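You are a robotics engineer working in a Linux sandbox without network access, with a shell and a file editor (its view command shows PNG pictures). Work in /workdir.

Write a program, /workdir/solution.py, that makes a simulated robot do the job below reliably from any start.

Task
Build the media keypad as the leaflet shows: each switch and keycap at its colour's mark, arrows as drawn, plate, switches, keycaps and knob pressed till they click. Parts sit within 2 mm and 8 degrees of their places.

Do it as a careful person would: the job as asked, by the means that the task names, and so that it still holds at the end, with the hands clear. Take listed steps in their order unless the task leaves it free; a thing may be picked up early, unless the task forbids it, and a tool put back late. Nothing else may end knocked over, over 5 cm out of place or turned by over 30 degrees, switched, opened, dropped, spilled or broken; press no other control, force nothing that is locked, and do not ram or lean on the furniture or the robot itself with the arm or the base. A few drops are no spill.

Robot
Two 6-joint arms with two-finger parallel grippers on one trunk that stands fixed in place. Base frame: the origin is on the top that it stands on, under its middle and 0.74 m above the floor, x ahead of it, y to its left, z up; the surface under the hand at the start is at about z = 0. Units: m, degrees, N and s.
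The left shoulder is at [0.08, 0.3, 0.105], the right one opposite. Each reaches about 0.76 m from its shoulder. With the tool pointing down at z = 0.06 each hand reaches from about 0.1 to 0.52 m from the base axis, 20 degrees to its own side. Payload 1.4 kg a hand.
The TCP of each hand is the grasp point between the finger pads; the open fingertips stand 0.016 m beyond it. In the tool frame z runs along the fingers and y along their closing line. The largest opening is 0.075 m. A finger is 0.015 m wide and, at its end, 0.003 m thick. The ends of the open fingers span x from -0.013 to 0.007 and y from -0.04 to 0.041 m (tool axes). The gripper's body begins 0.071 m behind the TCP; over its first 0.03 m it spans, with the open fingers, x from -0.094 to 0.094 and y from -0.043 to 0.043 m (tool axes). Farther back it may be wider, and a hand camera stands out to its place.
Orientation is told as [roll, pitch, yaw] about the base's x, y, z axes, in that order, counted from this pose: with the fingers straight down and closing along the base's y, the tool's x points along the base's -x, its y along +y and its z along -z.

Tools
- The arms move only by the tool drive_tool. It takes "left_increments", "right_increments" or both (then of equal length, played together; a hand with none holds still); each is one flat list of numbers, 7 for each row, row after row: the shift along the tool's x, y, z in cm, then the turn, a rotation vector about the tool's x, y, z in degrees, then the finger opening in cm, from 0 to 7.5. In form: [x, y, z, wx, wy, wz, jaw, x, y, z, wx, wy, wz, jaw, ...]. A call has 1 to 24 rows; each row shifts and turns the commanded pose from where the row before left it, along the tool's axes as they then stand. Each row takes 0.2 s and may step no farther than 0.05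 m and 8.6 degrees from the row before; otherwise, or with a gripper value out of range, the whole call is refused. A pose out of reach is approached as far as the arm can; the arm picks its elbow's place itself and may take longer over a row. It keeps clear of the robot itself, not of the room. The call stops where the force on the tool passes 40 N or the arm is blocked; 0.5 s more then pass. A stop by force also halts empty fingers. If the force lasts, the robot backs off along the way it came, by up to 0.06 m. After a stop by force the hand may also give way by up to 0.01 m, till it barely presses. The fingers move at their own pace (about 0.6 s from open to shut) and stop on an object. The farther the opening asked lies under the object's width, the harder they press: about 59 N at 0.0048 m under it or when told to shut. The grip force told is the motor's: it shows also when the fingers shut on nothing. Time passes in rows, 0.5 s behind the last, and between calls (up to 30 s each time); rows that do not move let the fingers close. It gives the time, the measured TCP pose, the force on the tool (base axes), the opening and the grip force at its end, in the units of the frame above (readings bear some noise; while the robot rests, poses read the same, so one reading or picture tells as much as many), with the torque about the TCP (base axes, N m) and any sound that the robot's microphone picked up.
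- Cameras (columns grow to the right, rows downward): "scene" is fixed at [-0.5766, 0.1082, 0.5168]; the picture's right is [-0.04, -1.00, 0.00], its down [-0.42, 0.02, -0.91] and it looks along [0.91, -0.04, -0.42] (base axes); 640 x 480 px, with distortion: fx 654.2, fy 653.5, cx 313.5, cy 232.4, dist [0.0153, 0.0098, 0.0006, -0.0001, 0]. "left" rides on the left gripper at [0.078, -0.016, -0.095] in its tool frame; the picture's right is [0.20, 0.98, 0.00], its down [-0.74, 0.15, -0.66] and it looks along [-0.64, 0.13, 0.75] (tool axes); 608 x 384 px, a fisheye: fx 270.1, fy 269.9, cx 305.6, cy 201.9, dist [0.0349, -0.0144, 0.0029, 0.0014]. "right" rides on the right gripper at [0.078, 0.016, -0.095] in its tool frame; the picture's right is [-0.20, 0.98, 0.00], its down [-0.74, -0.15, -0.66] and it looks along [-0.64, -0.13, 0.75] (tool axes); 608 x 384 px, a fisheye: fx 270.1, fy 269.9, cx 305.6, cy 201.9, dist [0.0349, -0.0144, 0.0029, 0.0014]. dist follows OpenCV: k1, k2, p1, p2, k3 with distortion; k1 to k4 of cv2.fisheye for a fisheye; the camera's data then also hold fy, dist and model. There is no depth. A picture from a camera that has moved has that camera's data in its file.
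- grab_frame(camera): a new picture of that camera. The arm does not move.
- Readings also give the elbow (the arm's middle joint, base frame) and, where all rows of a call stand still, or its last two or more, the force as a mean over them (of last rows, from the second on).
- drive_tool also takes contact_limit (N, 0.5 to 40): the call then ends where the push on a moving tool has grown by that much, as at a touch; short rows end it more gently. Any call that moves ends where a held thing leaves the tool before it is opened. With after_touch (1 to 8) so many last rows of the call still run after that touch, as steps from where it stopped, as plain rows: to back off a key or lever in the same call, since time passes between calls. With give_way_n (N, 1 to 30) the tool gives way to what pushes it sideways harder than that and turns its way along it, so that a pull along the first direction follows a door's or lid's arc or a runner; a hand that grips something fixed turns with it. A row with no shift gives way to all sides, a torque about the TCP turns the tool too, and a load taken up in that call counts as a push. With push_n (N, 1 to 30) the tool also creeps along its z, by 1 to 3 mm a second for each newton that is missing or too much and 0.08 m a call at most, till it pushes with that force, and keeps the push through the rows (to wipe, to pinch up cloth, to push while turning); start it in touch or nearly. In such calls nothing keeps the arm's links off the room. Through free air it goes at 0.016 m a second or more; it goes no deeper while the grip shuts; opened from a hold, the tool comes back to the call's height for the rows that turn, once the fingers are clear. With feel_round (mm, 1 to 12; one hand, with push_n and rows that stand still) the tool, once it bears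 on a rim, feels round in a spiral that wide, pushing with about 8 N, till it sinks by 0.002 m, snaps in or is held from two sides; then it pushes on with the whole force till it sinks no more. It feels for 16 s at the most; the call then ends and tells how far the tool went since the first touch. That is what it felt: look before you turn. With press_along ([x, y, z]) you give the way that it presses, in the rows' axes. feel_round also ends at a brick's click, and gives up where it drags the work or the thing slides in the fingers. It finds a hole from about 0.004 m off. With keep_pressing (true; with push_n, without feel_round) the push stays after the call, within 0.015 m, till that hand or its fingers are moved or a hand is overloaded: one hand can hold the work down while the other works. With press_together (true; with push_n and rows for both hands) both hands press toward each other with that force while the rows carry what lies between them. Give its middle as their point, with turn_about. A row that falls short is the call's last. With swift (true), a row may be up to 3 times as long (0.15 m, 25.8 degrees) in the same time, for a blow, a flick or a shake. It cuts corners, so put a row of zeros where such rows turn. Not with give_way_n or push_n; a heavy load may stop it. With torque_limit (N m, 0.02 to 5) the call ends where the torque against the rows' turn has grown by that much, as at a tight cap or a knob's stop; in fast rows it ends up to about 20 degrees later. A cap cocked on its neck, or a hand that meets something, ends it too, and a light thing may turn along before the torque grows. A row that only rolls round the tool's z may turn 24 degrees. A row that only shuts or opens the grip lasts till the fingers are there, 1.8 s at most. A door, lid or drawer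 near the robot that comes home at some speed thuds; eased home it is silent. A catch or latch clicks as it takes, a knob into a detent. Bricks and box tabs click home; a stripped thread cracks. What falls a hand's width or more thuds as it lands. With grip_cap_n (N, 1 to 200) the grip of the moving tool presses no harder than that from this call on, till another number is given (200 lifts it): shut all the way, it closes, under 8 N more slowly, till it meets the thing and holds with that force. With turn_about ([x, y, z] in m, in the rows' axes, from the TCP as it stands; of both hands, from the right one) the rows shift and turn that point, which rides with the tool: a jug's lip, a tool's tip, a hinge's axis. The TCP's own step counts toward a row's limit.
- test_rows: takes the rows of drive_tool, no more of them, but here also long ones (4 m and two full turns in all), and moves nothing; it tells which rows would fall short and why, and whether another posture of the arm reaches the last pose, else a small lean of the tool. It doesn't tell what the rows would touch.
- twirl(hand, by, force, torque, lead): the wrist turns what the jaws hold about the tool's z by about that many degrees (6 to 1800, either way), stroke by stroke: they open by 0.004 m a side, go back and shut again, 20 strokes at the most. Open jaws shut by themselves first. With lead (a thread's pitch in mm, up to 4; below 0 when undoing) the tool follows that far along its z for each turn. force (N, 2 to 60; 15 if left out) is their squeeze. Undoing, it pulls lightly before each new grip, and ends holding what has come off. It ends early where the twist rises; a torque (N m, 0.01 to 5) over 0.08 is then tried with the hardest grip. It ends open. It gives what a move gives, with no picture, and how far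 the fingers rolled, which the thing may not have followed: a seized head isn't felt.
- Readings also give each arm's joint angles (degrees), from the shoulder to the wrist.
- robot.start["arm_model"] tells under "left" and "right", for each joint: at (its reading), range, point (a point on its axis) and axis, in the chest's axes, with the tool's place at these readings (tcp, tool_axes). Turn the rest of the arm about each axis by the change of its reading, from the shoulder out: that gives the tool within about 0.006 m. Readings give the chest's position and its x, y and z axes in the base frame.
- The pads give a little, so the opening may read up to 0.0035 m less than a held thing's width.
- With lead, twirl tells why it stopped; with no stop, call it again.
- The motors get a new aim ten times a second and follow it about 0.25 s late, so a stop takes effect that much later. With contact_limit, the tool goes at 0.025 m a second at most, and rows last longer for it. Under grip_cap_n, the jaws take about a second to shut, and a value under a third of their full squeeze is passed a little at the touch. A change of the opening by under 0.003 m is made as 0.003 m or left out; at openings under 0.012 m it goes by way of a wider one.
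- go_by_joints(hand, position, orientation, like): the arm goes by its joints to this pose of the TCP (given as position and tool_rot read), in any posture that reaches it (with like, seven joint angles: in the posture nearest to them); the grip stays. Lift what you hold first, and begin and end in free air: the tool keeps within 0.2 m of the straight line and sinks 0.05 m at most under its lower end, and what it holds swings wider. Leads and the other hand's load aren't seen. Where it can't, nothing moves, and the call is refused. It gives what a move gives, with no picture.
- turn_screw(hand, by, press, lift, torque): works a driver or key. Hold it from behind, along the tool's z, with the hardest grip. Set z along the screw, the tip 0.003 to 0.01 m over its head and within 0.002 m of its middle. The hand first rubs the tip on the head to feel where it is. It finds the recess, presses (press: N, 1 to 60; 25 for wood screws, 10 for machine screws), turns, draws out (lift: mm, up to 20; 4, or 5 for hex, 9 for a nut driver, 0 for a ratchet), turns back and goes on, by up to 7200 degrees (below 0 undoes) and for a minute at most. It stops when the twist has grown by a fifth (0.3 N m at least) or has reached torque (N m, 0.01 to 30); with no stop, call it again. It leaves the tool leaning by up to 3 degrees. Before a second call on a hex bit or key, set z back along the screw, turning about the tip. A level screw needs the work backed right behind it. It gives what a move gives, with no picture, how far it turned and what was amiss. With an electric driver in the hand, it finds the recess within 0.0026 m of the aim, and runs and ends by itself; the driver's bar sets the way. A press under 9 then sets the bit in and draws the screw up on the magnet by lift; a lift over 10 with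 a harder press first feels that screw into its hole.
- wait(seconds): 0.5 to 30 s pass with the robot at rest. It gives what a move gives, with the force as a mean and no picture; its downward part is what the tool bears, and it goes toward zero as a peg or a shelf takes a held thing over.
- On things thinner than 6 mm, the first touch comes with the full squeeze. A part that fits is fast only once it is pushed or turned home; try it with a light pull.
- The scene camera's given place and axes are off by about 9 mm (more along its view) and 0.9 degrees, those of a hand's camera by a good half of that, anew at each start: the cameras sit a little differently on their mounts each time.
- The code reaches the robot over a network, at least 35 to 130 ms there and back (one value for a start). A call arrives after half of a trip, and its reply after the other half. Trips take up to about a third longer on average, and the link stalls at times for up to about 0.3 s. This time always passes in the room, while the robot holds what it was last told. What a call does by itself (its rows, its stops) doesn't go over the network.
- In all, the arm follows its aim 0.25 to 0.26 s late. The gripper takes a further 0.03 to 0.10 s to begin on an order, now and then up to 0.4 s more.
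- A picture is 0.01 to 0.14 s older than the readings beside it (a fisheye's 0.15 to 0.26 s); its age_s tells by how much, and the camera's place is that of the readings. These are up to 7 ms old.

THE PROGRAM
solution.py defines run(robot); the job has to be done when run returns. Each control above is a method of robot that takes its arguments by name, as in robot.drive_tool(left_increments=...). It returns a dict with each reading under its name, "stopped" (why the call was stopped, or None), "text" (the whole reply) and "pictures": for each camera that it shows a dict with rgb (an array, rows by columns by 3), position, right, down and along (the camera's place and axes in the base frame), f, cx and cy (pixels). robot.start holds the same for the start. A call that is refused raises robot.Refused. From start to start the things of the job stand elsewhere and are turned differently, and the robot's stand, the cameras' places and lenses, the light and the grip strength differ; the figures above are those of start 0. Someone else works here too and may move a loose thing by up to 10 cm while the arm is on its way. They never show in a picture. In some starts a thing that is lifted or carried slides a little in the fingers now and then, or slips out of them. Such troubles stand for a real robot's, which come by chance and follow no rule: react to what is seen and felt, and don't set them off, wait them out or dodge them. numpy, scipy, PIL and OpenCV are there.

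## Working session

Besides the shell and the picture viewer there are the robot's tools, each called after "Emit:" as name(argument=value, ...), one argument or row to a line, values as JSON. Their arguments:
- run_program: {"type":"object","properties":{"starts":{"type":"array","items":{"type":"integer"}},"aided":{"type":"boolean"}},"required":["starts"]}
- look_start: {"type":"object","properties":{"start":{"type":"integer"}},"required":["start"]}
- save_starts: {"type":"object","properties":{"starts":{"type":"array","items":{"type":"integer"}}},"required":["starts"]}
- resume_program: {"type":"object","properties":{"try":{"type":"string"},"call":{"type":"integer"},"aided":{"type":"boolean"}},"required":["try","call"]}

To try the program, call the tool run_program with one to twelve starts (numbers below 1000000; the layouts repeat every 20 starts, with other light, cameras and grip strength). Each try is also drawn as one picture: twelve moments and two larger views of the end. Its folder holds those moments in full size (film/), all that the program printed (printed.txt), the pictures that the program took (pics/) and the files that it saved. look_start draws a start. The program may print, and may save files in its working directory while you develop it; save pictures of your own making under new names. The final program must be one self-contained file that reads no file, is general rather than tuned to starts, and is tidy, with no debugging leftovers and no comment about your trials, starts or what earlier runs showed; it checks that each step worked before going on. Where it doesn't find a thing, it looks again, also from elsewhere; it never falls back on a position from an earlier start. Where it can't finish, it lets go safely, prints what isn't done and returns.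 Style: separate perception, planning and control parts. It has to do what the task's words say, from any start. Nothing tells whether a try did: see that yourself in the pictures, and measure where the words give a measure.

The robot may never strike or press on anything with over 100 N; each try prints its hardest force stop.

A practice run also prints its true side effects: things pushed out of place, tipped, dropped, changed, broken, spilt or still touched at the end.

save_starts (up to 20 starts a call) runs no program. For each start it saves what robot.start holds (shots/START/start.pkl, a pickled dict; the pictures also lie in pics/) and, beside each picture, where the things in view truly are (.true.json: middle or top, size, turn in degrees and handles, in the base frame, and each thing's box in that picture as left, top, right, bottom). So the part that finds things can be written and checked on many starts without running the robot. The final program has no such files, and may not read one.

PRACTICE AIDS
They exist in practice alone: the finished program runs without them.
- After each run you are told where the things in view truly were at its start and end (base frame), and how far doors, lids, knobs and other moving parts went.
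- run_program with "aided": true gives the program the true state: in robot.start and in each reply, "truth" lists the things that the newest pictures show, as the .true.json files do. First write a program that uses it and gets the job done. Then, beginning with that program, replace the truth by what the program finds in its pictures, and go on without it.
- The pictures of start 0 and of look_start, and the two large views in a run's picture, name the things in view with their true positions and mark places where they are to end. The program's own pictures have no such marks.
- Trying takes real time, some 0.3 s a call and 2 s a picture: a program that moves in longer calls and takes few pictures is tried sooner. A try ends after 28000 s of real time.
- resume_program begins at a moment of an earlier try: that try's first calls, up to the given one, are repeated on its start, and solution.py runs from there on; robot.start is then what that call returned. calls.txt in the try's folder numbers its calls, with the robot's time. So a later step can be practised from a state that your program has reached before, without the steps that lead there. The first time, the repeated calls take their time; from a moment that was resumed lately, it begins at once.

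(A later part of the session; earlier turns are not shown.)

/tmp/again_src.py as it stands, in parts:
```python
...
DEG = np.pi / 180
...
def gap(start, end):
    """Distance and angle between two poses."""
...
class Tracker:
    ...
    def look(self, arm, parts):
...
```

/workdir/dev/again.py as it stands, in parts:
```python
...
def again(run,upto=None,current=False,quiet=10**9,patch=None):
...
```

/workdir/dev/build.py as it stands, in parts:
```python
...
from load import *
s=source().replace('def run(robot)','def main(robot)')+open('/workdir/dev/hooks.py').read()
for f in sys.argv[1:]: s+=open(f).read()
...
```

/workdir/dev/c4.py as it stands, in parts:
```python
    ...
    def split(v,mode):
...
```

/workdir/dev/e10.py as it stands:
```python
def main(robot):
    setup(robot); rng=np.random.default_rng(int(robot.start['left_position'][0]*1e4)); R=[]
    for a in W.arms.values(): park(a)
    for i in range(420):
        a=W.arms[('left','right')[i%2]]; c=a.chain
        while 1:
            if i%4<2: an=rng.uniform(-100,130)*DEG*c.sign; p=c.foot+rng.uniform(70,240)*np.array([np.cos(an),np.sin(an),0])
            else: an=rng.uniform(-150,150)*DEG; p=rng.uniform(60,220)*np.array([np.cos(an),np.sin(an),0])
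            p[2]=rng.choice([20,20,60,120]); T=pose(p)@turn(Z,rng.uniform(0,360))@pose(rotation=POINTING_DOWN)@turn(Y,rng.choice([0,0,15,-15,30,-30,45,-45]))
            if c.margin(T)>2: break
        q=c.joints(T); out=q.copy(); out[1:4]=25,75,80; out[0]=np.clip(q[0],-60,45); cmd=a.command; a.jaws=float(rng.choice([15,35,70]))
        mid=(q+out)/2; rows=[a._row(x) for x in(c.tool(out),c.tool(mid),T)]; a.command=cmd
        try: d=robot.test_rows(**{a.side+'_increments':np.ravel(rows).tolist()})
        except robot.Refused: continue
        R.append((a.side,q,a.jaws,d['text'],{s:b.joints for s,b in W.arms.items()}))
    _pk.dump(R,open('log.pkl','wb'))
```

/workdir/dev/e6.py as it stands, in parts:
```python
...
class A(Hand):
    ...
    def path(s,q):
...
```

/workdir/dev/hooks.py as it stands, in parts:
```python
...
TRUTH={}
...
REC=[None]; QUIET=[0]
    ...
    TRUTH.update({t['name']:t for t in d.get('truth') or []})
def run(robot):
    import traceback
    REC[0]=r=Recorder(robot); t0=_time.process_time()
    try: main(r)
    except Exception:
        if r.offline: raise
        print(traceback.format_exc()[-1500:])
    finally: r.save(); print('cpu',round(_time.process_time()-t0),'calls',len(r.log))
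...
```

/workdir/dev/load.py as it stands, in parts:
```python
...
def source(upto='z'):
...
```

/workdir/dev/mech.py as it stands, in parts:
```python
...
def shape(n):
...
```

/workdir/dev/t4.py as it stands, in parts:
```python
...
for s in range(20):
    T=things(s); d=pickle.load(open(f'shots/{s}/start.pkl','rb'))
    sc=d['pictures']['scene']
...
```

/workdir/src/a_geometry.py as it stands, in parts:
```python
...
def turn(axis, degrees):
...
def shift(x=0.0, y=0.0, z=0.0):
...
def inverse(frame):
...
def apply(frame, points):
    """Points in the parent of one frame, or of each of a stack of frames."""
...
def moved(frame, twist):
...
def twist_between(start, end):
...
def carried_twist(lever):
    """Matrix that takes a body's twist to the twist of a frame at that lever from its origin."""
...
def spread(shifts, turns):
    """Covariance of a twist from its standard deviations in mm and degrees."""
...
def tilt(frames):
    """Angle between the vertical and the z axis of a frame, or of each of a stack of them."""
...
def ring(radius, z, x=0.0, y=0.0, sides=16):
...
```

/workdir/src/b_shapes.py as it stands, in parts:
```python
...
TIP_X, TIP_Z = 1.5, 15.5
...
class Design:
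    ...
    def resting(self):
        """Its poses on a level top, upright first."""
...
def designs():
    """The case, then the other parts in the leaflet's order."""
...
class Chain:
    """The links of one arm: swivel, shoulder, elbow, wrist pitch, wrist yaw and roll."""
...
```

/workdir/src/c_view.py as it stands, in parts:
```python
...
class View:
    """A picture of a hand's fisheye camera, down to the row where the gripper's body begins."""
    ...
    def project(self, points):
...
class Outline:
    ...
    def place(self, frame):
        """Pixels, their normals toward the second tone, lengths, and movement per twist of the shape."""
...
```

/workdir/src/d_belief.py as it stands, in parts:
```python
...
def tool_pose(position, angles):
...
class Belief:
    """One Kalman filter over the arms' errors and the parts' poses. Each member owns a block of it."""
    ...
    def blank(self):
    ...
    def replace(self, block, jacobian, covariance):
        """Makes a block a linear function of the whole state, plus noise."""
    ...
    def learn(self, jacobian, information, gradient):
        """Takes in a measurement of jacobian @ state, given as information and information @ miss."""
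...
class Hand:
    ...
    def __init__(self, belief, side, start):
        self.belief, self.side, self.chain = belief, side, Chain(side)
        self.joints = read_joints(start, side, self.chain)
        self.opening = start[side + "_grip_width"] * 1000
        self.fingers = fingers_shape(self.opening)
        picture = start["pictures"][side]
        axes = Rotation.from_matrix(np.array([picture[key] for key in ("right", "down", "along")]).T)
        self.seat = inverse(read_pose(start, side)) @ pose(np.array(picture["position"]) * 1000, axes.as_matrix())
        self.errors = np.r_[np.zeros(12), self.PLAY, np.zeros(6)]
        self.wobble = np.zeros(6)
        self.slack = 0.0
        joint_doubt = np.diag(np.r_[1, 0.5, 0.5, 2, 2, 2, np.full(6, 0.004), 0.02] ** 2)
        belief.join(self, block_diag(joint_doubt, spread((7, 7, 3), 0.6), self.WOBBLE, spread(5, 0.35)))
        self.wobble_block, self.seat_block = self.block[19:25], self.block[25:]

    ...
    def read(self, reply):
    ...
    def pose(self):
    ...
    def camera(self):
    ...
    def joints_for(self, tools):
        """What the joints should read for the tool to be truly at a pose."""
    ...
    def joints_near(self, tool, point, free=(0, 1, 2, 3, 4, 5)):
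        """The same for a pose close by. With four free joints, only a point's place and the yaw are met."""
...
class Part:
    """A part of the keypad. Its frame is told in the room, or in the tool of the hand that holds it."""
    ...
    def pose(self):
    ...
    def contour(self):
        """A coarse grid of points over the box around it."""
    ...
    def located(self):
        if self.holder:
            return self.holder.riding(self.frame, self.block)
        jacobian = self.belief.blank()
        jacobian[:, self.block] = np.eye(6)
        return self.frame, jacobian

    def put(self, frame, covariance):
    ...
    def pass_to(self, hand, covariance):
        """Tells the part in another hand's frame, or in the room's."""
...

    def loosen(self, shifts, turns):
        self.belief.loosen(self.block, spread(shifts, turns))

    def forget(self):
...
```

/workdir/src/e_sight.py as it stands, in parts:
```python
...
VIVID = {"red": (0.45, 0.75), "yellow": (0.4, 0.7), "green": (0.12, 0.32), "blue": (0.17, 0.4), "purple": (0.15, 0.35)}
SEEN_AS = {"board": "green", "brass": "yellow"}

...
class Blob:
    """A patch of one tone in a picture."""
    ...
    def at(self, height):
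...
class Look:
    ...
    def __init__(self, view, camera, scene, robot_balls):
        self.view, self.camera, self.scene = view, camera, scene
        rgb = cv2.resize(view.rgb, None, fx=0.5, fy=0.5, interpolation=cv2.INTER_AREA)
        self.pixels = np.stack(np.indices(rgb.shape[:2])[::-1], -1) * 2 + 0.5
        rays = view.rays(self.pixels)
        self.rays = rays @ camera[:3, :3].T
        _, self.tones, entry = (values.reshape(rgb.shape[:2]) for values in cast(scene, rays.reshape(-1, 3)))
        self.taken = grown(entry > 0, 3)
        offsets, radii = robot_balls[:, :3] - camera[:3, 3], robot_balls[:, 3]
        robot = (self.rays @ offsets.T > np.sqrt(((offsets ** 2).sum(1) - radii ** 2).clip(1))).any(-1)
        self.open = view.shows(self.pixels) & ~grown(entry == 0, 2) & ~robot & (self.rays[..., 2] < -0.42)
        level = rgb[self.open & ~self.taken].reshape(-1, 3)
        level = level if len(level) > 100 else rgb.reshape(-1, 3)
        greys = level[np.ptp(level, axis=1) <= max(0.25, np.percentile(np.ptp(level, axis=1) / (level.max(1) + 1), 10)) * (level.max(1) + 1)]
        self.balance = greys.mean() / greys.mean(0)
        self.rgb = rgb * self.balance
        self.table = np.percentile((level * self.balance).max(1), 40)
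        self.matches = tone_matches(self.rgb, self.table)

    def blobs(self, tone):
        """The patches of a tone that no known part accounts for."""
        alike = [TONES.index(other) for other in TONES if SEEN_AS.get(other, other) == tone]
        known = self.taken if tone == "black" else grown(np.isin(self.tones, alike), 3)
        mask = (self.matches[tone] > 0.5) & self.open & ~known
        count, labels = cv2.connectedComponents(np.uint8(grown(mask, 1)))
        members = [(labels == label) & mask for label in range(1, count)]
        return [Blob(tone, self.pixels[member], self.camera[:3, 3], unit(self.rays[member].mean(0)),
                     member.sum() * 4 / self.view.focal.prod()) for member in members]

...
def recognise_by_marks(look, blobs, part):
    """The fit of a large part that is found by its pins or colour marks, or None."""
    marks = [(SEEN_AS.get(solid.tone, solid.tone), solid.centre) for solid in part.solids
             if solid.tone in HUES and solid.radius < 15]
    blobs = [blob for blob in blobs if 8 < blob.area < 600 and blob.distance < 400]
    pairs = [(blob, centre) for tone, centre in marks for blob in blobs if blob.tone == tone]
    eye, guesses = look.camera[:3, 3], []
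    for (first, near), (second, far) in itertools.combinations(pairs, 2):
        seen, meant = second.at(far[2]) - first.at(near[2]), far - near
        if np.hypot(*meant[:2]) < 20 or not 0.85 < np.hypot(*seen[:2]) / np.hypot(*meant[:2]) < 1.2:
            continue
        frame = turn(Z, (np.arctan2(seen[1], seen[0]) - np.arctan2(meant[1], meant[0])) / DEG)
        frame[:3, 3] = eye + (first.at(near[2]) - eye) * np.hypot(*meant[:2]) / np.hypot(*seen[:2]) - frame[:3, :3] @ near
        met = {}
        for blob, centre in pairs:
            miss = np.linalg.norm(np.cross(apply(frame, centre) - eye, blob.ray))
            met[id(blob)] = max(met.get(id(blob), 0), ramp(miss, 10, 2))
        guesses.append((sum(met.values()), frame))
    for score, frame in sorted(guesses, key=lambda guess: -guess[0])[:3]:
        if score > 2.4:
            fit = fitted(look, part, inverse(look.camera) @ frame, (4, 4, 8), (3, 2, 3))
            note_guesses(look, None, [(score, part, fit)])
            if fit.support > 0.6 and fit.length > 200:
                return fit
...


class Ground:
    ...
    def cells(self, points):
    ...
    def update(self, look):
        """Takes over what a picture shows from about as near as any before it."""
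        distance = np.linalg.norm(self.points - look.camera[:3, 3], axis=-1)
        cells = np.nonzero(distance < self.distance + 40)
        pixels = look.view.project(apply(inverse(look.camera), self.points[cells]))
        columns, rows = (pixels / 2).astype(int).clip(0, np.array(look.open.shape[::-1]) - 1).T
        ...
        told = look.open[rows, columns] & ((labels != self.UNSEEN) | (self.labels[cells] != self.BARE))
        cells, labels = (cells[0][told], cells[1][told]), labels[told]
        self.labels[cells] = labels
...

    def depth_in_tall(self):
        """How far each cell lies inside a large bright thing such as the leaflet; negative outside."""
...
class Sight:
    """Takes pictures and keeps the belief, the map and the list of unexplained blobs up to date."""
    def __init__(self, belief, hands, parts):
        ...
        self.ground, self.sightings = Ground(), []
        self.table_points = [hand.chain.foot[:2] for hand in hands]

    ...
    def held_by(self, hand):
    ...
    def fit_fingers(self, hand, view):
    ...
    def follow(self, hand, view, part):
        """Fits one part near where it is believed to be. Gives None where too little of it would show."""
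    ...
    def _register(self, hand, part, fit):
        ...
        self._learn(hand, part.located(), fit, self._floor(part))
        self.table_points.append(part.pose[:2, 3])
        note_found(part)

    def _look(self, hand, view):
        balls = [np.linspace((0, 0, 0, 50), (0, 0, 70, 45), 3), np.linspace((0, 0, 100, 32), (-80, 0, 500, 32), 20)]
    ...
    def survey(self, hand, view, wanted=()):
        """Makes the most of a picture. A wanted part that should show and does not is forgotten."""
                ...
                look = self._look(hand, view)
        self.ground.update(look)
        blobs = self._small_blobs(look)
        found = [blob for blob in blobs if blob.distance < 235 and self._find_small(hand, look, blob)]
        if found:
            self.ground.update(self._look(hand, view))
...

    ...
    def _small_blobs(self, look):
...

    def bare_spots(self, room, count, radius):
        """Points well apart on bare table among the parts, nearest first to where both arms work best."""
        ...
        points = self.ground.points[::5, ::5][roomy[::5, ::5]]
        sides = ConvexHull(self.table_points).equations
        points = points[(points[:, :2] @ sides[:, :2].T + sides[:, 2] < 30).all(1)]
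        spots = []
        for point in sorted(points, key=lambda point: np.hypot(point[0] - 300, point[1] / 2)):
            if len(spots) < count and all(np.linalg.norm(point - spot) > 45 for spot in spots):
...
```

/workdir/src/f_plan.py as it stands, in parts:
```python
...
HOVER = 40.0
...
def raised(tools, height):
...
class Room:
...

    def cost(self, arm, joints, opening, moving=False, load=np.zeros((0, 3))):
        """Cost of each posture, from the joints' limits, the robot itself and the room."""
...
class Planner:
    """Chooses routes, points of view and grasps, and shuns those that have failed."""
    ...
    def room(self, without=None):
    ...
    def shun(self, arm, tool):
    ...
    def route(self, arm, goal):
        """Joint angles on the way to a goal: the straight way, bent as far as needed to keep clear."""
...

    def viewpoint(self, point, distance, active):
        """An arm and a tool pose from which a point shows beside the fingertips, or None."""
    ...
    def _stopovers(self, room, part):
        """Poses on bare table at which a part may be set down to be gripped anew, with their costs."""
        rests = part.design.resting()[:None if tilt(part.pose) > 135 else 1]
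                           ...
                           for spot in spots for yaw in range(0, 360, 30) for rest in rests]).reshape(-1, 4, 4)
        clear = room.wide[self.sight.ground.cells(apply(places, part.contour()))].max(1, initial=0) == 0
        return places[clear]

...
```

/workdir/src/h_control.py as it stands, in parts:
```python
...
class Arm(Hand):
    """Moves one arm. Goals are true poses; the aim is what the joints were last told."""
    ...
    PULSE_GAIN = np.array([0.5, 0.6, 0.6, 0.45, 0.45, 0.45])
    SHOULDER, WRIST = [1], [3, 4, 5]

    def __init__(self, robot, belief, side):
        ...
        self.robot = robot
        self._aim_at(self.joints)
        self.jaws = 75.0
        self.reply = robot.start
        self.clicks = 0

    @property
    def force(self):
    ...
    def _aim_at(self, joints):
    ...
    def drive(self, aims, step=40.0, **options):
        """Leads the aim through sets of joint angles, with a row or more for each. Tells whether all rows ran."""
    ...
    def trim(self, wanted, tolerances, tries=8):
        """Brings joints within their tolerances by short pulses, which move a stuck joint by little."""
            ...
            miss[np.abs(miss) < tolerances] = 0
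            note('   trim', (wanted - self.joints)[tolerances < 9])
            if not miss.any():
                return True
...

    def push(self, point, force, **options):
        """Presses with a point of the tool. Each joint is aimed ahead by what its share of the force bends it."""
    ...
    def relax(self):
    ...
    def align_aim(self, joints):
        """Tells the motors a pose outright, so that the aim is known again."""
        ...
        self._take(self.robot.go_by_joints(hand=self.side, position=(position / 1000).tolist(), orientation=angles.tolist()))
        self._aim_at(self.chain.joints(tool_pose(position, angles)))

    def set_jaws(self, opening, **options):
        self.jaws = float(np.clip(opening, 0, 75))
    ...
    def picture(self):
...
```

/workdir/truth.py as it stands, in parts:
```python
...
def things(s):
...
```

```bash
cd /workdir; python - <<'E'
s=open('src/e_sight.py').read()
s=s.replace('''        self.ground.update(look)
        blobs = self._small_blobs(look)
''','''        self.ground.update(look)
        self.sightings = [blob for blob in self.sightings if blob.eye is look.eye or not look.covers(blob.at(10), NEAR)]
        blobs = self._small_blobs(look)
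''')
s=s.replace("blob.distance < 235","blob.distance < NEAR")
s=s.replace('''SEEN_AS = {''','''NEAR = 235.0    # how close a small part has to be to be recognised
SEEN_AS = {''')
s=s.replace('''        self.view, self.camera, self.scene = view, camera, scene
''','''        self.view, self.camera, self.scene, self.eye = view, camera, scene, camera[:3, 3]
''')
s=s.replace("Blob(tone, self.pixels[member], self.camera[:3, 3],","Blob(tone, self.pixels[member], self.eye,")
s=s.replace("offsets, radii = robot_balls[:, :3] - camera[:3, 3]","offsets, radii = robot_balls[:, :3] - self.eye")
s=s.replace('''    def blobs(self, tone):''','''    def shown(self, points):
        """Whether the view to these points of the room is open, and their pixels at half size."""
        pixels = (self.view.project(apply(inverse(self.camera), points)) / 2).astype(int)
        columns, rows = pixels.clip(0, np.array(self.open.shape[::-1]) - 1).T
        return self.open[rows, columns], (rows, columns)

    def covers(self, point, distance):
        return np.linalg.norm(point - self.eye) < distance and self.shown(ring(15, point[2], *point[:2], 6))[0].all()

    def blobs(self, tone):''')
a=s.index("        pixels = look.view.project(apply(inverse(look.camera), self.points[cells]))"); b=s.index("        cells, labels = (cells[0][told]")
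s=s[:a]+'''        shown, pixels = look.shown(self.points[cells])
        labels = look.labels()[pixels]
        told = shown & ((labels != self.UNSEEN) | (self.labels[cells] != self.BARE))
'''+s[b:]
s=s.replace("self.points - look.camera[:3, 3]","self.points - look.eye").replace("eye, guesses = look.camera[:3, 3], []","eye, guesses = look.eye, []")
s=s.replace('''        self.table_points.append(part.pose[:2, 3])
''','''        self.table_points.append(part.pose[:2, 3])
        self.sightings = [blob for blob in self.sightings if blob.tone != part.design.tone
                          or np.linalg.norm(blob.at(10) - part.pose[:3, 3]) > part.radius + 5]
''')
s=s.replace('''    def bare_spots(self, room, count, radius):''','''    def outside(self, points):
        """How far points lie outside the stretch of table that the robot and the parts have been seen on."""
        sides = ConvexHull(self.table_points).equations
        return (points[..., :2] @ sides[:, :2].T + sides[:, 2]).max(-1).clip(0)

    def bare_spots(self, room, count, radius):''')
s=s.replace('''        sides = ConvexHull(self.table_points).equations
        points = points[(points[:, :2] @ sides[:, :2].T + sides[:, 2] < 30).all(1)]
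        spots = []
        for point in sorted(points, key''','''        spots = []
        for point in sorted(points[self.outside(points) < 30], key''')
s=s.replace("self.table_points = [hand.chain.foot[:2] for hand in hands]","self.table_points = [np.zeros(2), *(hand.chain.foot[:2] for hand in hands)]")
open('src/e_sight.py','w').write(s)

s=open('src/f_plan.py').read()
s=s.replace('''    def viewpoint(self''','''    def lead(self, part, visited):
        """The most promising point at which to look for a part, given those looked at already, or None."""
        sight = self.sight
        blobs = [blob for blob in sight.sightings if blob.tone == part.design.tone and (blob.area > 1200) == part.large]
        points = np.array([blob.at(10) for blob in blobs]).reshape(-1, 3)
        near = 70 if part.large else 25
        backing = (np.linalg.norm(points[:, None] - points, axis=-1) < near).sum(1).clip(0, 4)
        leads = [(blob.distance / 200 + abs(np.log(blob.area / (7000 if part.large else 300))) - count / 2, point)
                 for blob, point, count in zip(blobs, points, backing)]
        if part.last_seen is not None:
            around = ring(85, 10, *part.last_seen[:2], 5)
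            leads += [(1.5, np.r_[part.last_seen[:2], 10]), *((4, point) for point in around[sight.outside(around) < 30])]
        tall = sight.ground.depth_in_tall()
        leads = [(cost + sight.outside(point) / 100 + 3 * sum(np.linalg.norm(point - before) < near for before in visited), point)
                 for cost, point in leads if tall[sight.ground.cells(point)] < 10]
        cost, point = min(leads, key=lambda lead: lead[0], default=(np.inf, None))
        return point if cost < 6.5 else None

    def viewpoint(self''')
open('src/f_plan.py','w').write(s)

s=open('src/h_control.py').read()
s=s.replace('''    SHOULDER, WRIST = [1], [3, 4, 5]
''','''    FINE = (1, 3, 4, 5)     # the shoulder and the wrist, which suffice for the last millimetres
''')
s=s.replace('''        self.clicks = 0
''','''        self.clicks = 0
        self.adrift = True
''')
s=s.replace('''                self._aim_at(self.joints)
                return False''','''                self._aim_at(self.joints)
                self.adrift = True
                return False''')
s=s.replace("            note('   trim', (wanted - self.joints)[tolerances < 9])\n","")
s=s.replace('''    def push(self, point''','''    def sink(self, goal, point):
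        """Lowers a point of the tool to its height at a goal by the shoulder alone, so that the wrist stays as it is."""
        shoulder = np.eye(6)[1]
        way = self.joints_near(goal, point, self.FINE)[1] - self.joints[1]
        return self.drive([self.joints + shoulder * 0.8 * self.LAG, self.joints + shoulder * (way + self.LAG)], step=2.5)

    def push(self, point''')
s=s.replace('''        self._aim_at(self.chain.joints(tool_pose(position, angles)))
''','''        self._aim_at(self.chain.joints(tool_pose(position, angles)))
        self.adrift = False
''')
s=s.rstrip('\n')+'\n\n\n'
open('src/h_control.py','w').write(s)
E
cat > src/i_job.py <<'E'
# ======================================================================================
# The job
# ======================================================================================

SURVEY = np.array([(0, 0, 95, 84, 90, -75), (20, 20, 75, 76, 90, 0), (40, 0, 95, 84, 90, 100),
                   (70, 0, 95, 84, 90, -40), Chain.PARKED], float)
OFFSETS = np.vstack([np.zeros((2, 2)), ring(1, 0, sides=4)[:, :2], ring(1.8, 0, sides=6)[:, :2]])
TIP = np.array([TIP_X, 0, TIP_Z])


class Hitch(Exception):
    """A step did not work, so the job looks again and tries another way."""


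class Impasse(Exception):
    """A part cannot be mounted."""


class Job:
    def __init__(self, robot):
        belief = Belief()
        self.robot = robot
        self.arms = [Arm(robot, belief, side) for side in ("left", "right")]
        self.parts = [Part(belief, design) for design in designs()]
        self.keypad = self.parts[0]
        self.sight = Sight(belief, self.arms, self.parts)
        self.planner = Planner(self.arms, self.sight)
        self.active = self.arms[0]

    # ---- moving and looking

    def check(self, arm, arrived):
        """Makes sure that a move was made and that what was held still is."""
        held = self.sight.held_by(arm)
        if not arrived:
            arm.set_jaws(arm.jaws)
        if held and arm.opening < 2:
            held.forget()
            raise Hitch(f"the {held.name} slipped out of the fingers")
        if not arrived:
            raise Hitch(f"the {arm.side} arm was stopped on its way")

    def line(self, arm, goal, **options):
        self.check(arm, arm.line(goal, **options))

    def go(self, arm, joints):
        if apply(arm.pose, TIP)[2] < HOVER:
            arm.line(raised(arm.pose, HOVER))
        if arm.adrift:
            arm.align_aim(arm.joints)
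        self.check(arm, arm.run(self.planner.route(arm, joints)[1::2]))

    def park(self, arm):
        if np.abs(arm.joints - Chain.PARKED).max() > 5:
            self.go(arm, Chain.PARKED)

    def travel(self, arm, joints):
        """Takes one arm to a posture, with the other out of its way."""
        if np.isnan(joints).any():
            raise Hitch("the place is out of reach")
        self.park(self.arms[1 - self.arms.index(arm)])
        self.active = arm
        self.go(arm, joints)

    def look_round(self, arm, jitter=0.0):
        for joints in SURVEY:
            self.travel(arm, joints + jitter * self.planner.random.uniform((0, -4, 0, -8, -10, -18), (10, 0, 4, 0, 10, 18)))
            view = arm.picture()
            self.sight.fit_fingers(arm, view)
            self.sight.survey(arm, view)

    def find(self, part):
        """Follows up sightings till a part is recognised; where they run out, both hands look round again."""
        visited, rounds = [], 0
        while part.frame is None:
            point = self.planner.lead(part, visited)
            if point is None or len(visited) > 8 * (rounds + 1):
                if rounds == 2:
                    raise Impasse(f"the {part.name} is not to be found")
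                rounds += 1
                for arm in self.arms:
                    self.look_round(arm, jitter=1)
                continue
            visited.append(point)
            arm, tool = self.planner.viewpoint(point, 230 if part.large else 170, self.active) or (None, None)
            if arm:
                self.planner.shun(arm, tool)
                arm.jaws = 0 if self.sight.held_by(arm) else 75
                self.travel(arm, arm.joints_for(tool))
                self.sight.survey(arm, arm.picture())

    def expect(self, arm, part):
        """Looks at a part that the hand has come to, and makes sure that it is still where it was."""
        before = part.pose
        view = arm.picture()
        self.follow_held(arm, view)
        self.sight.survey(arm, view, [part])
        if part.frame is None or gap(before, part.pose)[0] > 15 or gap(before, part.pose)[1] > 15:
            raise Hitch(f"the {part.name} is not where it was")

    def follow_held(self, arm, view):
        """Measures how the held part sits; it may have slid along the pads."""
        held = self.sight.held_by(arm)
        if held:
            held.loosen((0.15, 0.03, 0.15), (0.1, 0.4, 0.1))
            if self.sight.follow(arm, view, held) is False:
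                held.loosen((3, 0.3, 4), (1.5, 10, 1.5))
                self.sight.follow(arm, view, held)

    # ---- handling

    def pick(self, leg, part):
        arm = leg.arm

        def over(height):
            return raised(part.pose @ leg.grasp, height)

        arm.jaws = leg.width + 14
        self.travel(arm, arm.joints_for(over(HOVER)))
        self.expect(arm, part)
        self.line(arm, over(apply(part.pose, part.points)[:, 2].max() - apply(over(0), TIP)[2] + 6 if not part.large else 20))
        if self.sight.follow(arm, arm.picture(), part) is False:
            part.forget()
            raise Hitch(f"the {part.name} is not where it was")
        self.line(arm, over(1.5))
        self.sight.follow(arm, arm.picture(), part)
        arm.trim(arm.joints_near(over(0), TIP, arm.FINE), np.array([np.inf, 0.12, np.inf, 0.2, 0.3, 0.6]))
        arm.set_jaws(0)
        note('GRIP', part.name, arm.opening, twist_between(over(0), arm.pose)[:3])
        if not -4.5 < arm.opening - leg.width < 1.5:
            arm.set_jaws(leg.width + 14)
            part.forget()
            raise Hitch(f"the fingers did not close on the {part.name} as they should")
        part.grip(arm, leg.grasp)
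        self.line(arm, raised(arm.pose, HOVER))
        view = arm.picture()
        self.follow_held(arm, view)
        self.sight.survey(arm, view)
        note_held(leg, part)

    def let_go(self, arm, part, width):
        arm.relax()
        arm.set_jaws(width + 8)
        part.pass_to(None, spread((0.7, 0.7, 1.5), 1.5))
        arm.line(raised(arm.pose, HOVER))

    def set_down(self, leg, part):
        """Sets the held part on the table, to take it anew from another side or with the other hand."""
        arm = leg.arm

        def over(height):
            return shift(z=height) @ leg.place @ inverse(part.frame)

        self.travel(arm, arm.joints_for(over(HOVER)))
        view = arm.picture()
        self.follow_held(arm, view)
        self.sight.survey(arm, view)
        if not self.planner.room().is_clear(leg.place[None], part, 4)[0]:
            raise Hitch("something lies where the part was to be set down")
        self.line(arm, over(5))
        self.check(arm, arm.sink(over(-4), part.frame[:3, 3]))
        self.let_go(arm, part, leg.width)
        part.loosen((2, 2, 1), (2, 2, 5))
        self.sight.survey(arm, arm.picture(), [part])

    def insert(self, leg, part):
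        """Lowers the held part into its seat, searching round the aim where it is caught on the rim."""
        arm, design, keypad = leg.arm, part.design, self.keypad

        def over(height, offset=(0, 0)):
            return keypad.pose @ leg.seat @ shift(*offset, height) @ inverse(part.frame)

        def height():
            return (inverse(keypad.pose @ leg.seat) @ part.pose)[2, 3]

        aside = [over(HOVER, (0, y)) for y in ((-55, 55) if part.large else (0,))]
        self.travel(arm, self.planner.best_posture(arm, aside))
        self.expect(arm, keypad)
        clicks = arm.clicks
        for count, offset in enumerate(OFFSETS * (1.3 if part.large else 0.7)):
            if count == 0:
                self.line(arm, over(design.rim + 16))
            self.line(arm, over(design.rim + 3.5, offset))
            if height() < design.rim + 1.5:
                self.line(arm, over(design.rim + 5, offset))
            view = arm.picture()
            self.follow_held(arm, view)
            if self.sight.follow(arm, view, keypad) is False and not part.large:
                keypad.loosen((4, 4, 0), (0, 0, 3))
                if not self.sight.follow(arm, view, keypad):
                    raise Hitch("the keypad is not where it was")
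            wanted = arm.joints_near(over(design.rim, offset), part.frame[:3, 3], arm.FINE)
            arm.trim(wanted, np.array([np.inf, np.inf, np.inf, 0.06, 0.08, 0.15 if part.large else 0.5]))
            self.check(arm, arm.sink(over(-2), part.frame[:3, 3]))
            entered = height() < max(0.6 * design.rim, 2.5)
            note_try(self, leg, part, offset, entered)
            if entered or design.rim < 3 or count % 4 == 3:
                self.press(arm, part)
            keypad.loosen((0.3, 0.3, 0), (0, 0, 0.15))
            if arm.clicks > clicks or (not design.force and height() < 0.4 * design.rim):
                return self.finish(leg, part)
        raise Hitch(f"the {part.name} does not go in")

    def press(self, arm, part):
        """Pushes the held part down harder and harder till it clicks."""
        clicks = arm.clicks
        for force in np.arange(6, max(part.design.force, 6) + 1, 3.7):
            pushed = arm.push(part.frame[:3, 3], -force * Z)
            note('  press', force, arm.force, arm.clicks - clicks)
            if not pushed or arm.clicks > clicks or np.linalg.norm(arm.force) > 34:
                break
        arm.relax()
        part.loosen((0.3, 0.05, 0.5), (0.2, 1, 0.2))
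        self.check(arm, True)

    def finish(self, leg, part):
        """Lets go of a part in its seat and checks how it sits."""
        arm, keypad = leg.arm, self.keypad
        self.let_go(arm, part, leg.width)
        keypad.loosen((0.5, 0.5, 0), (0, 0, 0.3))
        view = arm.picture()
        seen = self.sight.follow(arm, view, part)
        self.sight.follow(arm, view, keypad)
        miss = twist_between(leg.seat, inverse(keypad.pose) @ part.pose)
        note_seated(part, seen, miss)
        if not part.design.force and not (seen and np.abs(miss[:3]).max() < 3 and np.abs(miss[3:]).max() < 2.5 * DEG):
            part.forget()
            raise Hitch(f"the {part.name} does not lie flat on the pins")
        self.sight.mount(part, moved(leg.seat, miss * (1, 1, 0, 0, 0, 1) * part.large))

    def mount(self, part):
        for _ in range(24):
            leg = None
            try:
                self.find(self.keypad)
                self.find(part)
                leg = self.planner.leg(part, self.keypad)
                if leg is None:
                    raise Impasse(f"there is no way to bring the {part.name} to its place")
                tool = (leg.place if part.holder else part.pose) @ leg.grasp
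                if not part.holder:
                    self.pick(leg, part)
                elif leg.seat is None:
                    self.set_down(leg, part)
                else:
                    return self.insert(leg, part)
            except Hitch as hitch:
                print(f"Trying again: {hitch}.")
                note('HITCH', hitch)
                if leg:
                    self.planner.shun(leg.arm, tool)
        raise Impasse(f"the {part.name} could not be mounted")

    def build(self):
        for arm in self.arms:
            view = View(self.robot.start["pictures"][arm.side])
            self.sight.fit_fingers(arm, view)
            self.sight.survey(arm, view)
            arm.align_aim(arm.joints + (0, -2, -2, 4, 0, 0))
        for arm in self.arms:
            self.look_round(arm)
        for part in self.parts[1:]:
            self.mount(part)
        for arm in self.arms:
            self.park(arm)


def run(robot):
    job = JOB[0] = Job(robot)
    try:
        job.build()
    except Impasse as impasse:
        print(f"Not finished: {impasse}.")
    print('mounted', len(job.sight.mounted))


E
python - <<'E'
s=open('/workdir/src/f_plan.py').read()
s=s.replace('''    def cost(self, arm''','''    def is_clear(self, places, part, margin):
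        """Whether a part would have the table to itself at each of these places."""
        heights = self.wide if margin > 4 else self.near
        return heights[self.ground.cells(apply(places, part.contour()))].max(1, initial=0) == 0

    def cost(self, arm''')
s=s.replace('''        clear = room.wide[self.sight.ground.cells(apply(places, part.contour()))].max(1, initial=0) == 0
        return places[clear]''','''        return places[room.is_clear(places, part, 12)]''')
s=s.replace('''    def lead(self''','''    def best_posture(self, arm, tools):
        joints = arm.joints_for(np.array(tools))
        return joints[self.room().cost(arm, joints, arm.opening, True).argmin()]

    def lead(self''')
s=s.replace('''        """Poses on bare table at which a part may be set down to be gripped anew, with their costs."""''','''        """Poses on bare table at which a part may be set down to be gripped anew."""''')
open('/workdir/src/f_plan.py','w').write(s)
s=open('/workdir/src/d_belief.py').read()
s=s.replace('''    def loosen(self, shifts''','''    def grip(self, hand, grasp):
        """Passes the part to a hand whose pads have centred it and squared it up."""
        self.pass_to(hand, spread((0.4, 2, 0.4), (2, 2, 4)))
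        pinch = apply(grasp, (TIP_X, 0, TIP_Z))
        miss = twist_between(self.frame, inverse(grasp))
        miss[1] = -apply(self.frame, pinch)[1]
        jacobian = self.located()[1] * 0
        jacobian[:, self.block] = np.eye(6)
        jacobian[1, self.block] = carried_twist(self.frame[:3, :3] @ pinch)[1]
        information = np.diag([0, 1 / 0.3, 0, 1 / (1.5 * DEG), 0, 1 / DEG]) ** 2
        self.belief.learn(jacobian, information, information @ miss)

    def loosen(self, shifts''').replace("jacobian = self.located()[1] * 0","jacobian = self.belief.blank()")
open('/workdir/src/d_belief.py','w').write(s)
s=open('/workdir/dev/hooks.py').read()
s+='''JOB=[None]; GUESSES=[]
def tr(n):
    t=TRUTH.get(n); return t and '%s yaw %d tilt %d'%(np.round(np.array(t['centre'])*1000),t['yaw'],t.get('tilt',0))
def yaw_of(f): return np.degrees(np.arctan2(f[1,0],f[0,0]))
def note_found(part): note('FOUND',part.name,part.pose[:3,3].round(1),'yaw %.0f tilt %.0f'%(yaw_of(part.pose),tilt(part.pose)),'| true',tr(part.name))
def note_guesses(look,blob,results):
    r=REC[0]
    if r and r.offline: GUESSES.append((len(r.log)-1,look,blob,results))
    note('   guess',blob and '%s %s a%.0f d%.0f'%(blob.tone,blob.at(8)[:2].round(),blob.area,blob.distance),*['%s %.2f s%.2f y%.0f t%.0f;'%(p.name.split()[-1],f,ft.support,yaw_of(look.camera@ft.pose),tilt(look.camera@ft.pose)) for f,p,ft in results[:4]])
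def tw(t): return np.r_[t[:3],t[3:]/DEG].round(1)
def note_held(leg,part): note('HELD',part.name,leg.arm.opening,tw(twist_between(inverse(leg.grasp),part.frame)))
def note_try(job,leg,part,offset,entered): note('TRY',part.name,offset.round(1),entered,tw(twist_between(leg.seat,inverse(job.keypad.pose)@part.pose)),'F',leg.arm.force)
def note_seated(part,seen,miss): note('SEATED',part.name,seen,tw(miss),tr(part.name))
'''
open('/workdir/dev/hooks.py','w').write(s)
E
cd dev; cat > p1.py <<'E'
"""planner on the true layouts"""
import sys,pickle,os,time
sys.path.insert(0,'..'); from load import *
exec(source().replace('def run(robot)','def main(robot)')+open('hooks.py').read())
os.chdir('..'); from truth import things
L=[]
def note(*a):
    if a[0]=='leg': L.append(a)
class R: pass
for s in map(int,sys.argv[1:]):
    r=R(); r.start=pickle.load(open(f'shots/{s}/start.pkl','rb')); j=Job(r); T=things(s); t0=time.time()
    for p in j.parts:
        t=T.get(p.name)
        if not t: continue
        c=np.array(t['centre'])*1000; z=max(0,c[2]-p.points[:,2].max()/2); z=z*(z>1.5)
        f=turn(Z,t['yaw'])
        if t.get('tilt',0)>60: f=f@p.design.resting()[1]; z=0
        p.put(shift(c[0],c[1],z)@f,spread(1,1)); j.sight.table_points.append(c[:2])
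    j.sight.ground.labels[:]=1
    if 'leaflet' in T:
        t=T['leaflet']; F=shift(*np.array(t['centre'])*1000)@turn(Z,t['yaw']); sz=np.array(t['size'])*500; m=(np.abs(apply(inverse(F),j.sight.ground.points)[...,:2])<sz[:2]).all(-1); j.sight.ground.labels[m]=3
    o=[]
    for p in j.parts[1:]:
        if p.frame is None: continue
        leg=j.planner.leg(p,j.keypad); a=L[-1]
        o.append('%s%s:%s%.0f%s'%(p.name[0],p.name.split()[-1][0] if p.name.split()[-1]!='board' else 'b',a[2][0].upper(),a[4],'*' if a[-1]!='SEAT' else ''))
        j.sight.mount(p,shift(*p.design.seat))
    print(s,*o,'%.0fs'%(time.time()-t0),flush=True)
E
(OMP_NUM_THREADS=1 python p1.py 0 1 2 3 4 5 6 7 8 9 > /tmp/a.txt 2>&1 &  OMP_NUM_THREADS=1 python p1.py 10 11 12 13 14 15 16 17 18 19 > /tmp/b.txt 2>&1; wait); cat /tmp/a.txt /tmp/b.txt
```

```text
0 cb:L1 sp:L1 rs:L2 ys:L1 gs:L1 bs:L1 ps:L1 rk:L0 yk:L7 gk:L1 bk:R8 pk:L1 vk:L2 0s
1 cb:L0 sp:L2 rs:L0 ys:L1 gs:L2 bs:L1 ps:L1 rk:L0 yk:L1 gk:L1 bk:L1 pk:L2 vk:L0 0s
2 cb:L1 sp:L13* rs:R12* ys:L1 gs:L2 ps:L0 rk:L0 yk:L1 gk:L12 bk:L4 pk:R6 vk:L1 1s
3 cb:L6 sp:L2 rs:L0 ys:L1 gs:L1 bs:L1 ps:L1 rk:L0 yk:L1 gk:L1 bk:L13* pk:L1 vk:L1 1s
4 cb:L0 sp:L0 rs:L0 ys:L1 gs:L2 bs:L1 ps:L1 rk:L0 yk:L13* gk:R13* bk:L13* pk:L1 vk:L1 1s
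5 cb:R1 sp:R1 rs:R0 ys:R1 gs:R32 bs:R1 ps:R1 rk:R0 gk:R0 bk:R13* pk:R1 vk:R1 1s
6 cb:L0 sp:L1 rs:L1 ys:L2 gs:L2 bs:L1 ps:L1 rk:L0 yk:L2 gk:L4 bk:L1 pk:L1 vk:L1 0s
7 cb:L1 sp:L1 rs:R2 ys:L6 gs:R1 bs:R1 ps:R1 rk:R0 yk:R3 gk:L13* bk:R1 pk:R1 vk:L3 1s
8 cb:R0 sp:L6 rs:R0 ys:R1 gs:R1 bs:R1 ps:R1 rk:R0 yk:R1 gk:R1 bk:R4 pk:R1 vk:R1 0s
9 cb:L0 sp:L0 rs:L0 ys:R1 gs:R1 bs:L1 ps:R1 rk:L0 yk:R1 gk:L1 bk:R2 pk:R1 vk:L0 0s
10 cb:L0 sp:L0 rs:R0 ys:R1 gs:R1 bs:R1 ps:R2 rk:L0 yk:R1 gk:R1 bk:R1 pk:L3 vk:L0 0s
11 cb:L1 sp:L16* rs:L0 ys:L1 gs:L1 bs:L1 ps:L1 rk:L0 yk:L1 gk:L14* bk:L3 pk:L9 vk:L3 1s
12 cb:L0 sp:L2 rs:L1 ys:L1 gs:L1 bs:L1 ps:L1 rk:L0 yk:L1 gk:L1 pk:L0 vk:L1 0s
13 cb:L1 sp:L3 rs:L0 gs:R122 bs:L1 ps:L1 rk:L0 yk:R5 bk:L6 vk:L1 1s
14 cb:L1 sp:L0 rs:R1 ys:R1 gs:R2 bs:L1 ps:R1 rk:L1 yk:R13* gk:R6 bk:R1 pk:R1 vk:L1 1s
15 cb:R0 sp:R0 rs:R1 ys:R1 gs:R2 bs:R1 ps:R1 rk:R0 yk:R1 gk:R1 bk:R1 pk:R1 vk:R1 0s
16 cb:L0 sp:L2 rs:R2 ys:L1 gs:L1 bs:L1 ps:L2 rk:L0 yk:L13* gk:L1 bk:R17* pk:L1 vk:L0 1s
17 cb:L0 sp:L0 rs:R6 ys:L1 gs:R7 bs:L1 ps:L1 rk:L2 yk:R7 gk:L1 bk:R13* pk:L1 vk:L2 1s
18 cb:L0 sp:L0 rs:L2 ys:L1 gs:L1 bs:L1 ps:L1 rk:L0 yk:L13* gk:L3 bk:R13* pk:L1 vk:L1 1s
19 cb:R0 sp:R0 rs:R2 ys:R2 gs:R10 bs:R2 ps:R1 rk:R0 yk:R2 gk:R1 bk:R1 pk:R1 vk:R1 0s
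```

```bash
cd /workdir; ls; wc -l src/*.py dev/*.py
```

```text
dev
pics
runs
shots
solution.py
src
start0
truth.py
v
   188 src/a_geometry.py
   233 src/b_shapes.py
   208 src/c_view.py
   233 src/d_belief.py
   396 src/e_sight.py
   215 src/f_plan.py
   124 src/h_control.py
   276 src/i_job.py
    38 dev/again.py
    41 dev/base0.py
    39 dev/base1.py
     5 dev/build.py
    19 dev/c1.py
    21 dev/c2.py
    28 dev/c3.py
    41 dev/c4.py
    26 dev/cov.py
     8 dev/crop.py
    23 dev/dbg.py
    31 dev/e1.py
    16 dev/e10.py
    28 dev/e2.py
    27 dev/e3.py
    34 dev/e4.py
    30 dev/e5.py
    36 dev/e6.py
     6 dev/e7.py
     5 dev/e8.py
    10 dev/e9.py
    13 dev/f1.py
    22 dev/f2.py
    14 dev/f3.py
    11 dev/f4.py
    14 dev/f5.py
    60 dev/f6.py
    60 dev/f7.py
    73 dev/fit0.py
    13 dev/g1.py
    46 dev/geo.py
    60 dev/hooks.py
    11 dev/k1.py
    36 dev/kin.py
     3 dev/load.py
    14 dev/m1.py
    47 dev/m2.py
   109 dev/mech.py
    15 dev/mont.py
    28 dev/p1.py
    12 dev/parse.py
     8 dev/plot.py
    58 dev/replay.py
    16 dev/s1.py
    32 dev/s2.py
    10 dev/s3.py
     6 dev/s4.py
    22 dev/s5.py
    33 dev/s6.py
    34 dev/s7.py
    20 dev/s8.py
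     8 dev/t1.py
     7 dev/t2.py
    10 dev/t3.py
    11 dev/t4.py
    18 dev/t5.py
     5 dev/t6.py
    15 dev/t7.py
    14 dev/t8.py
    49 dev/tune.py
    11 dev/vw.py
    11 dev/x1.py
  3444 total
```

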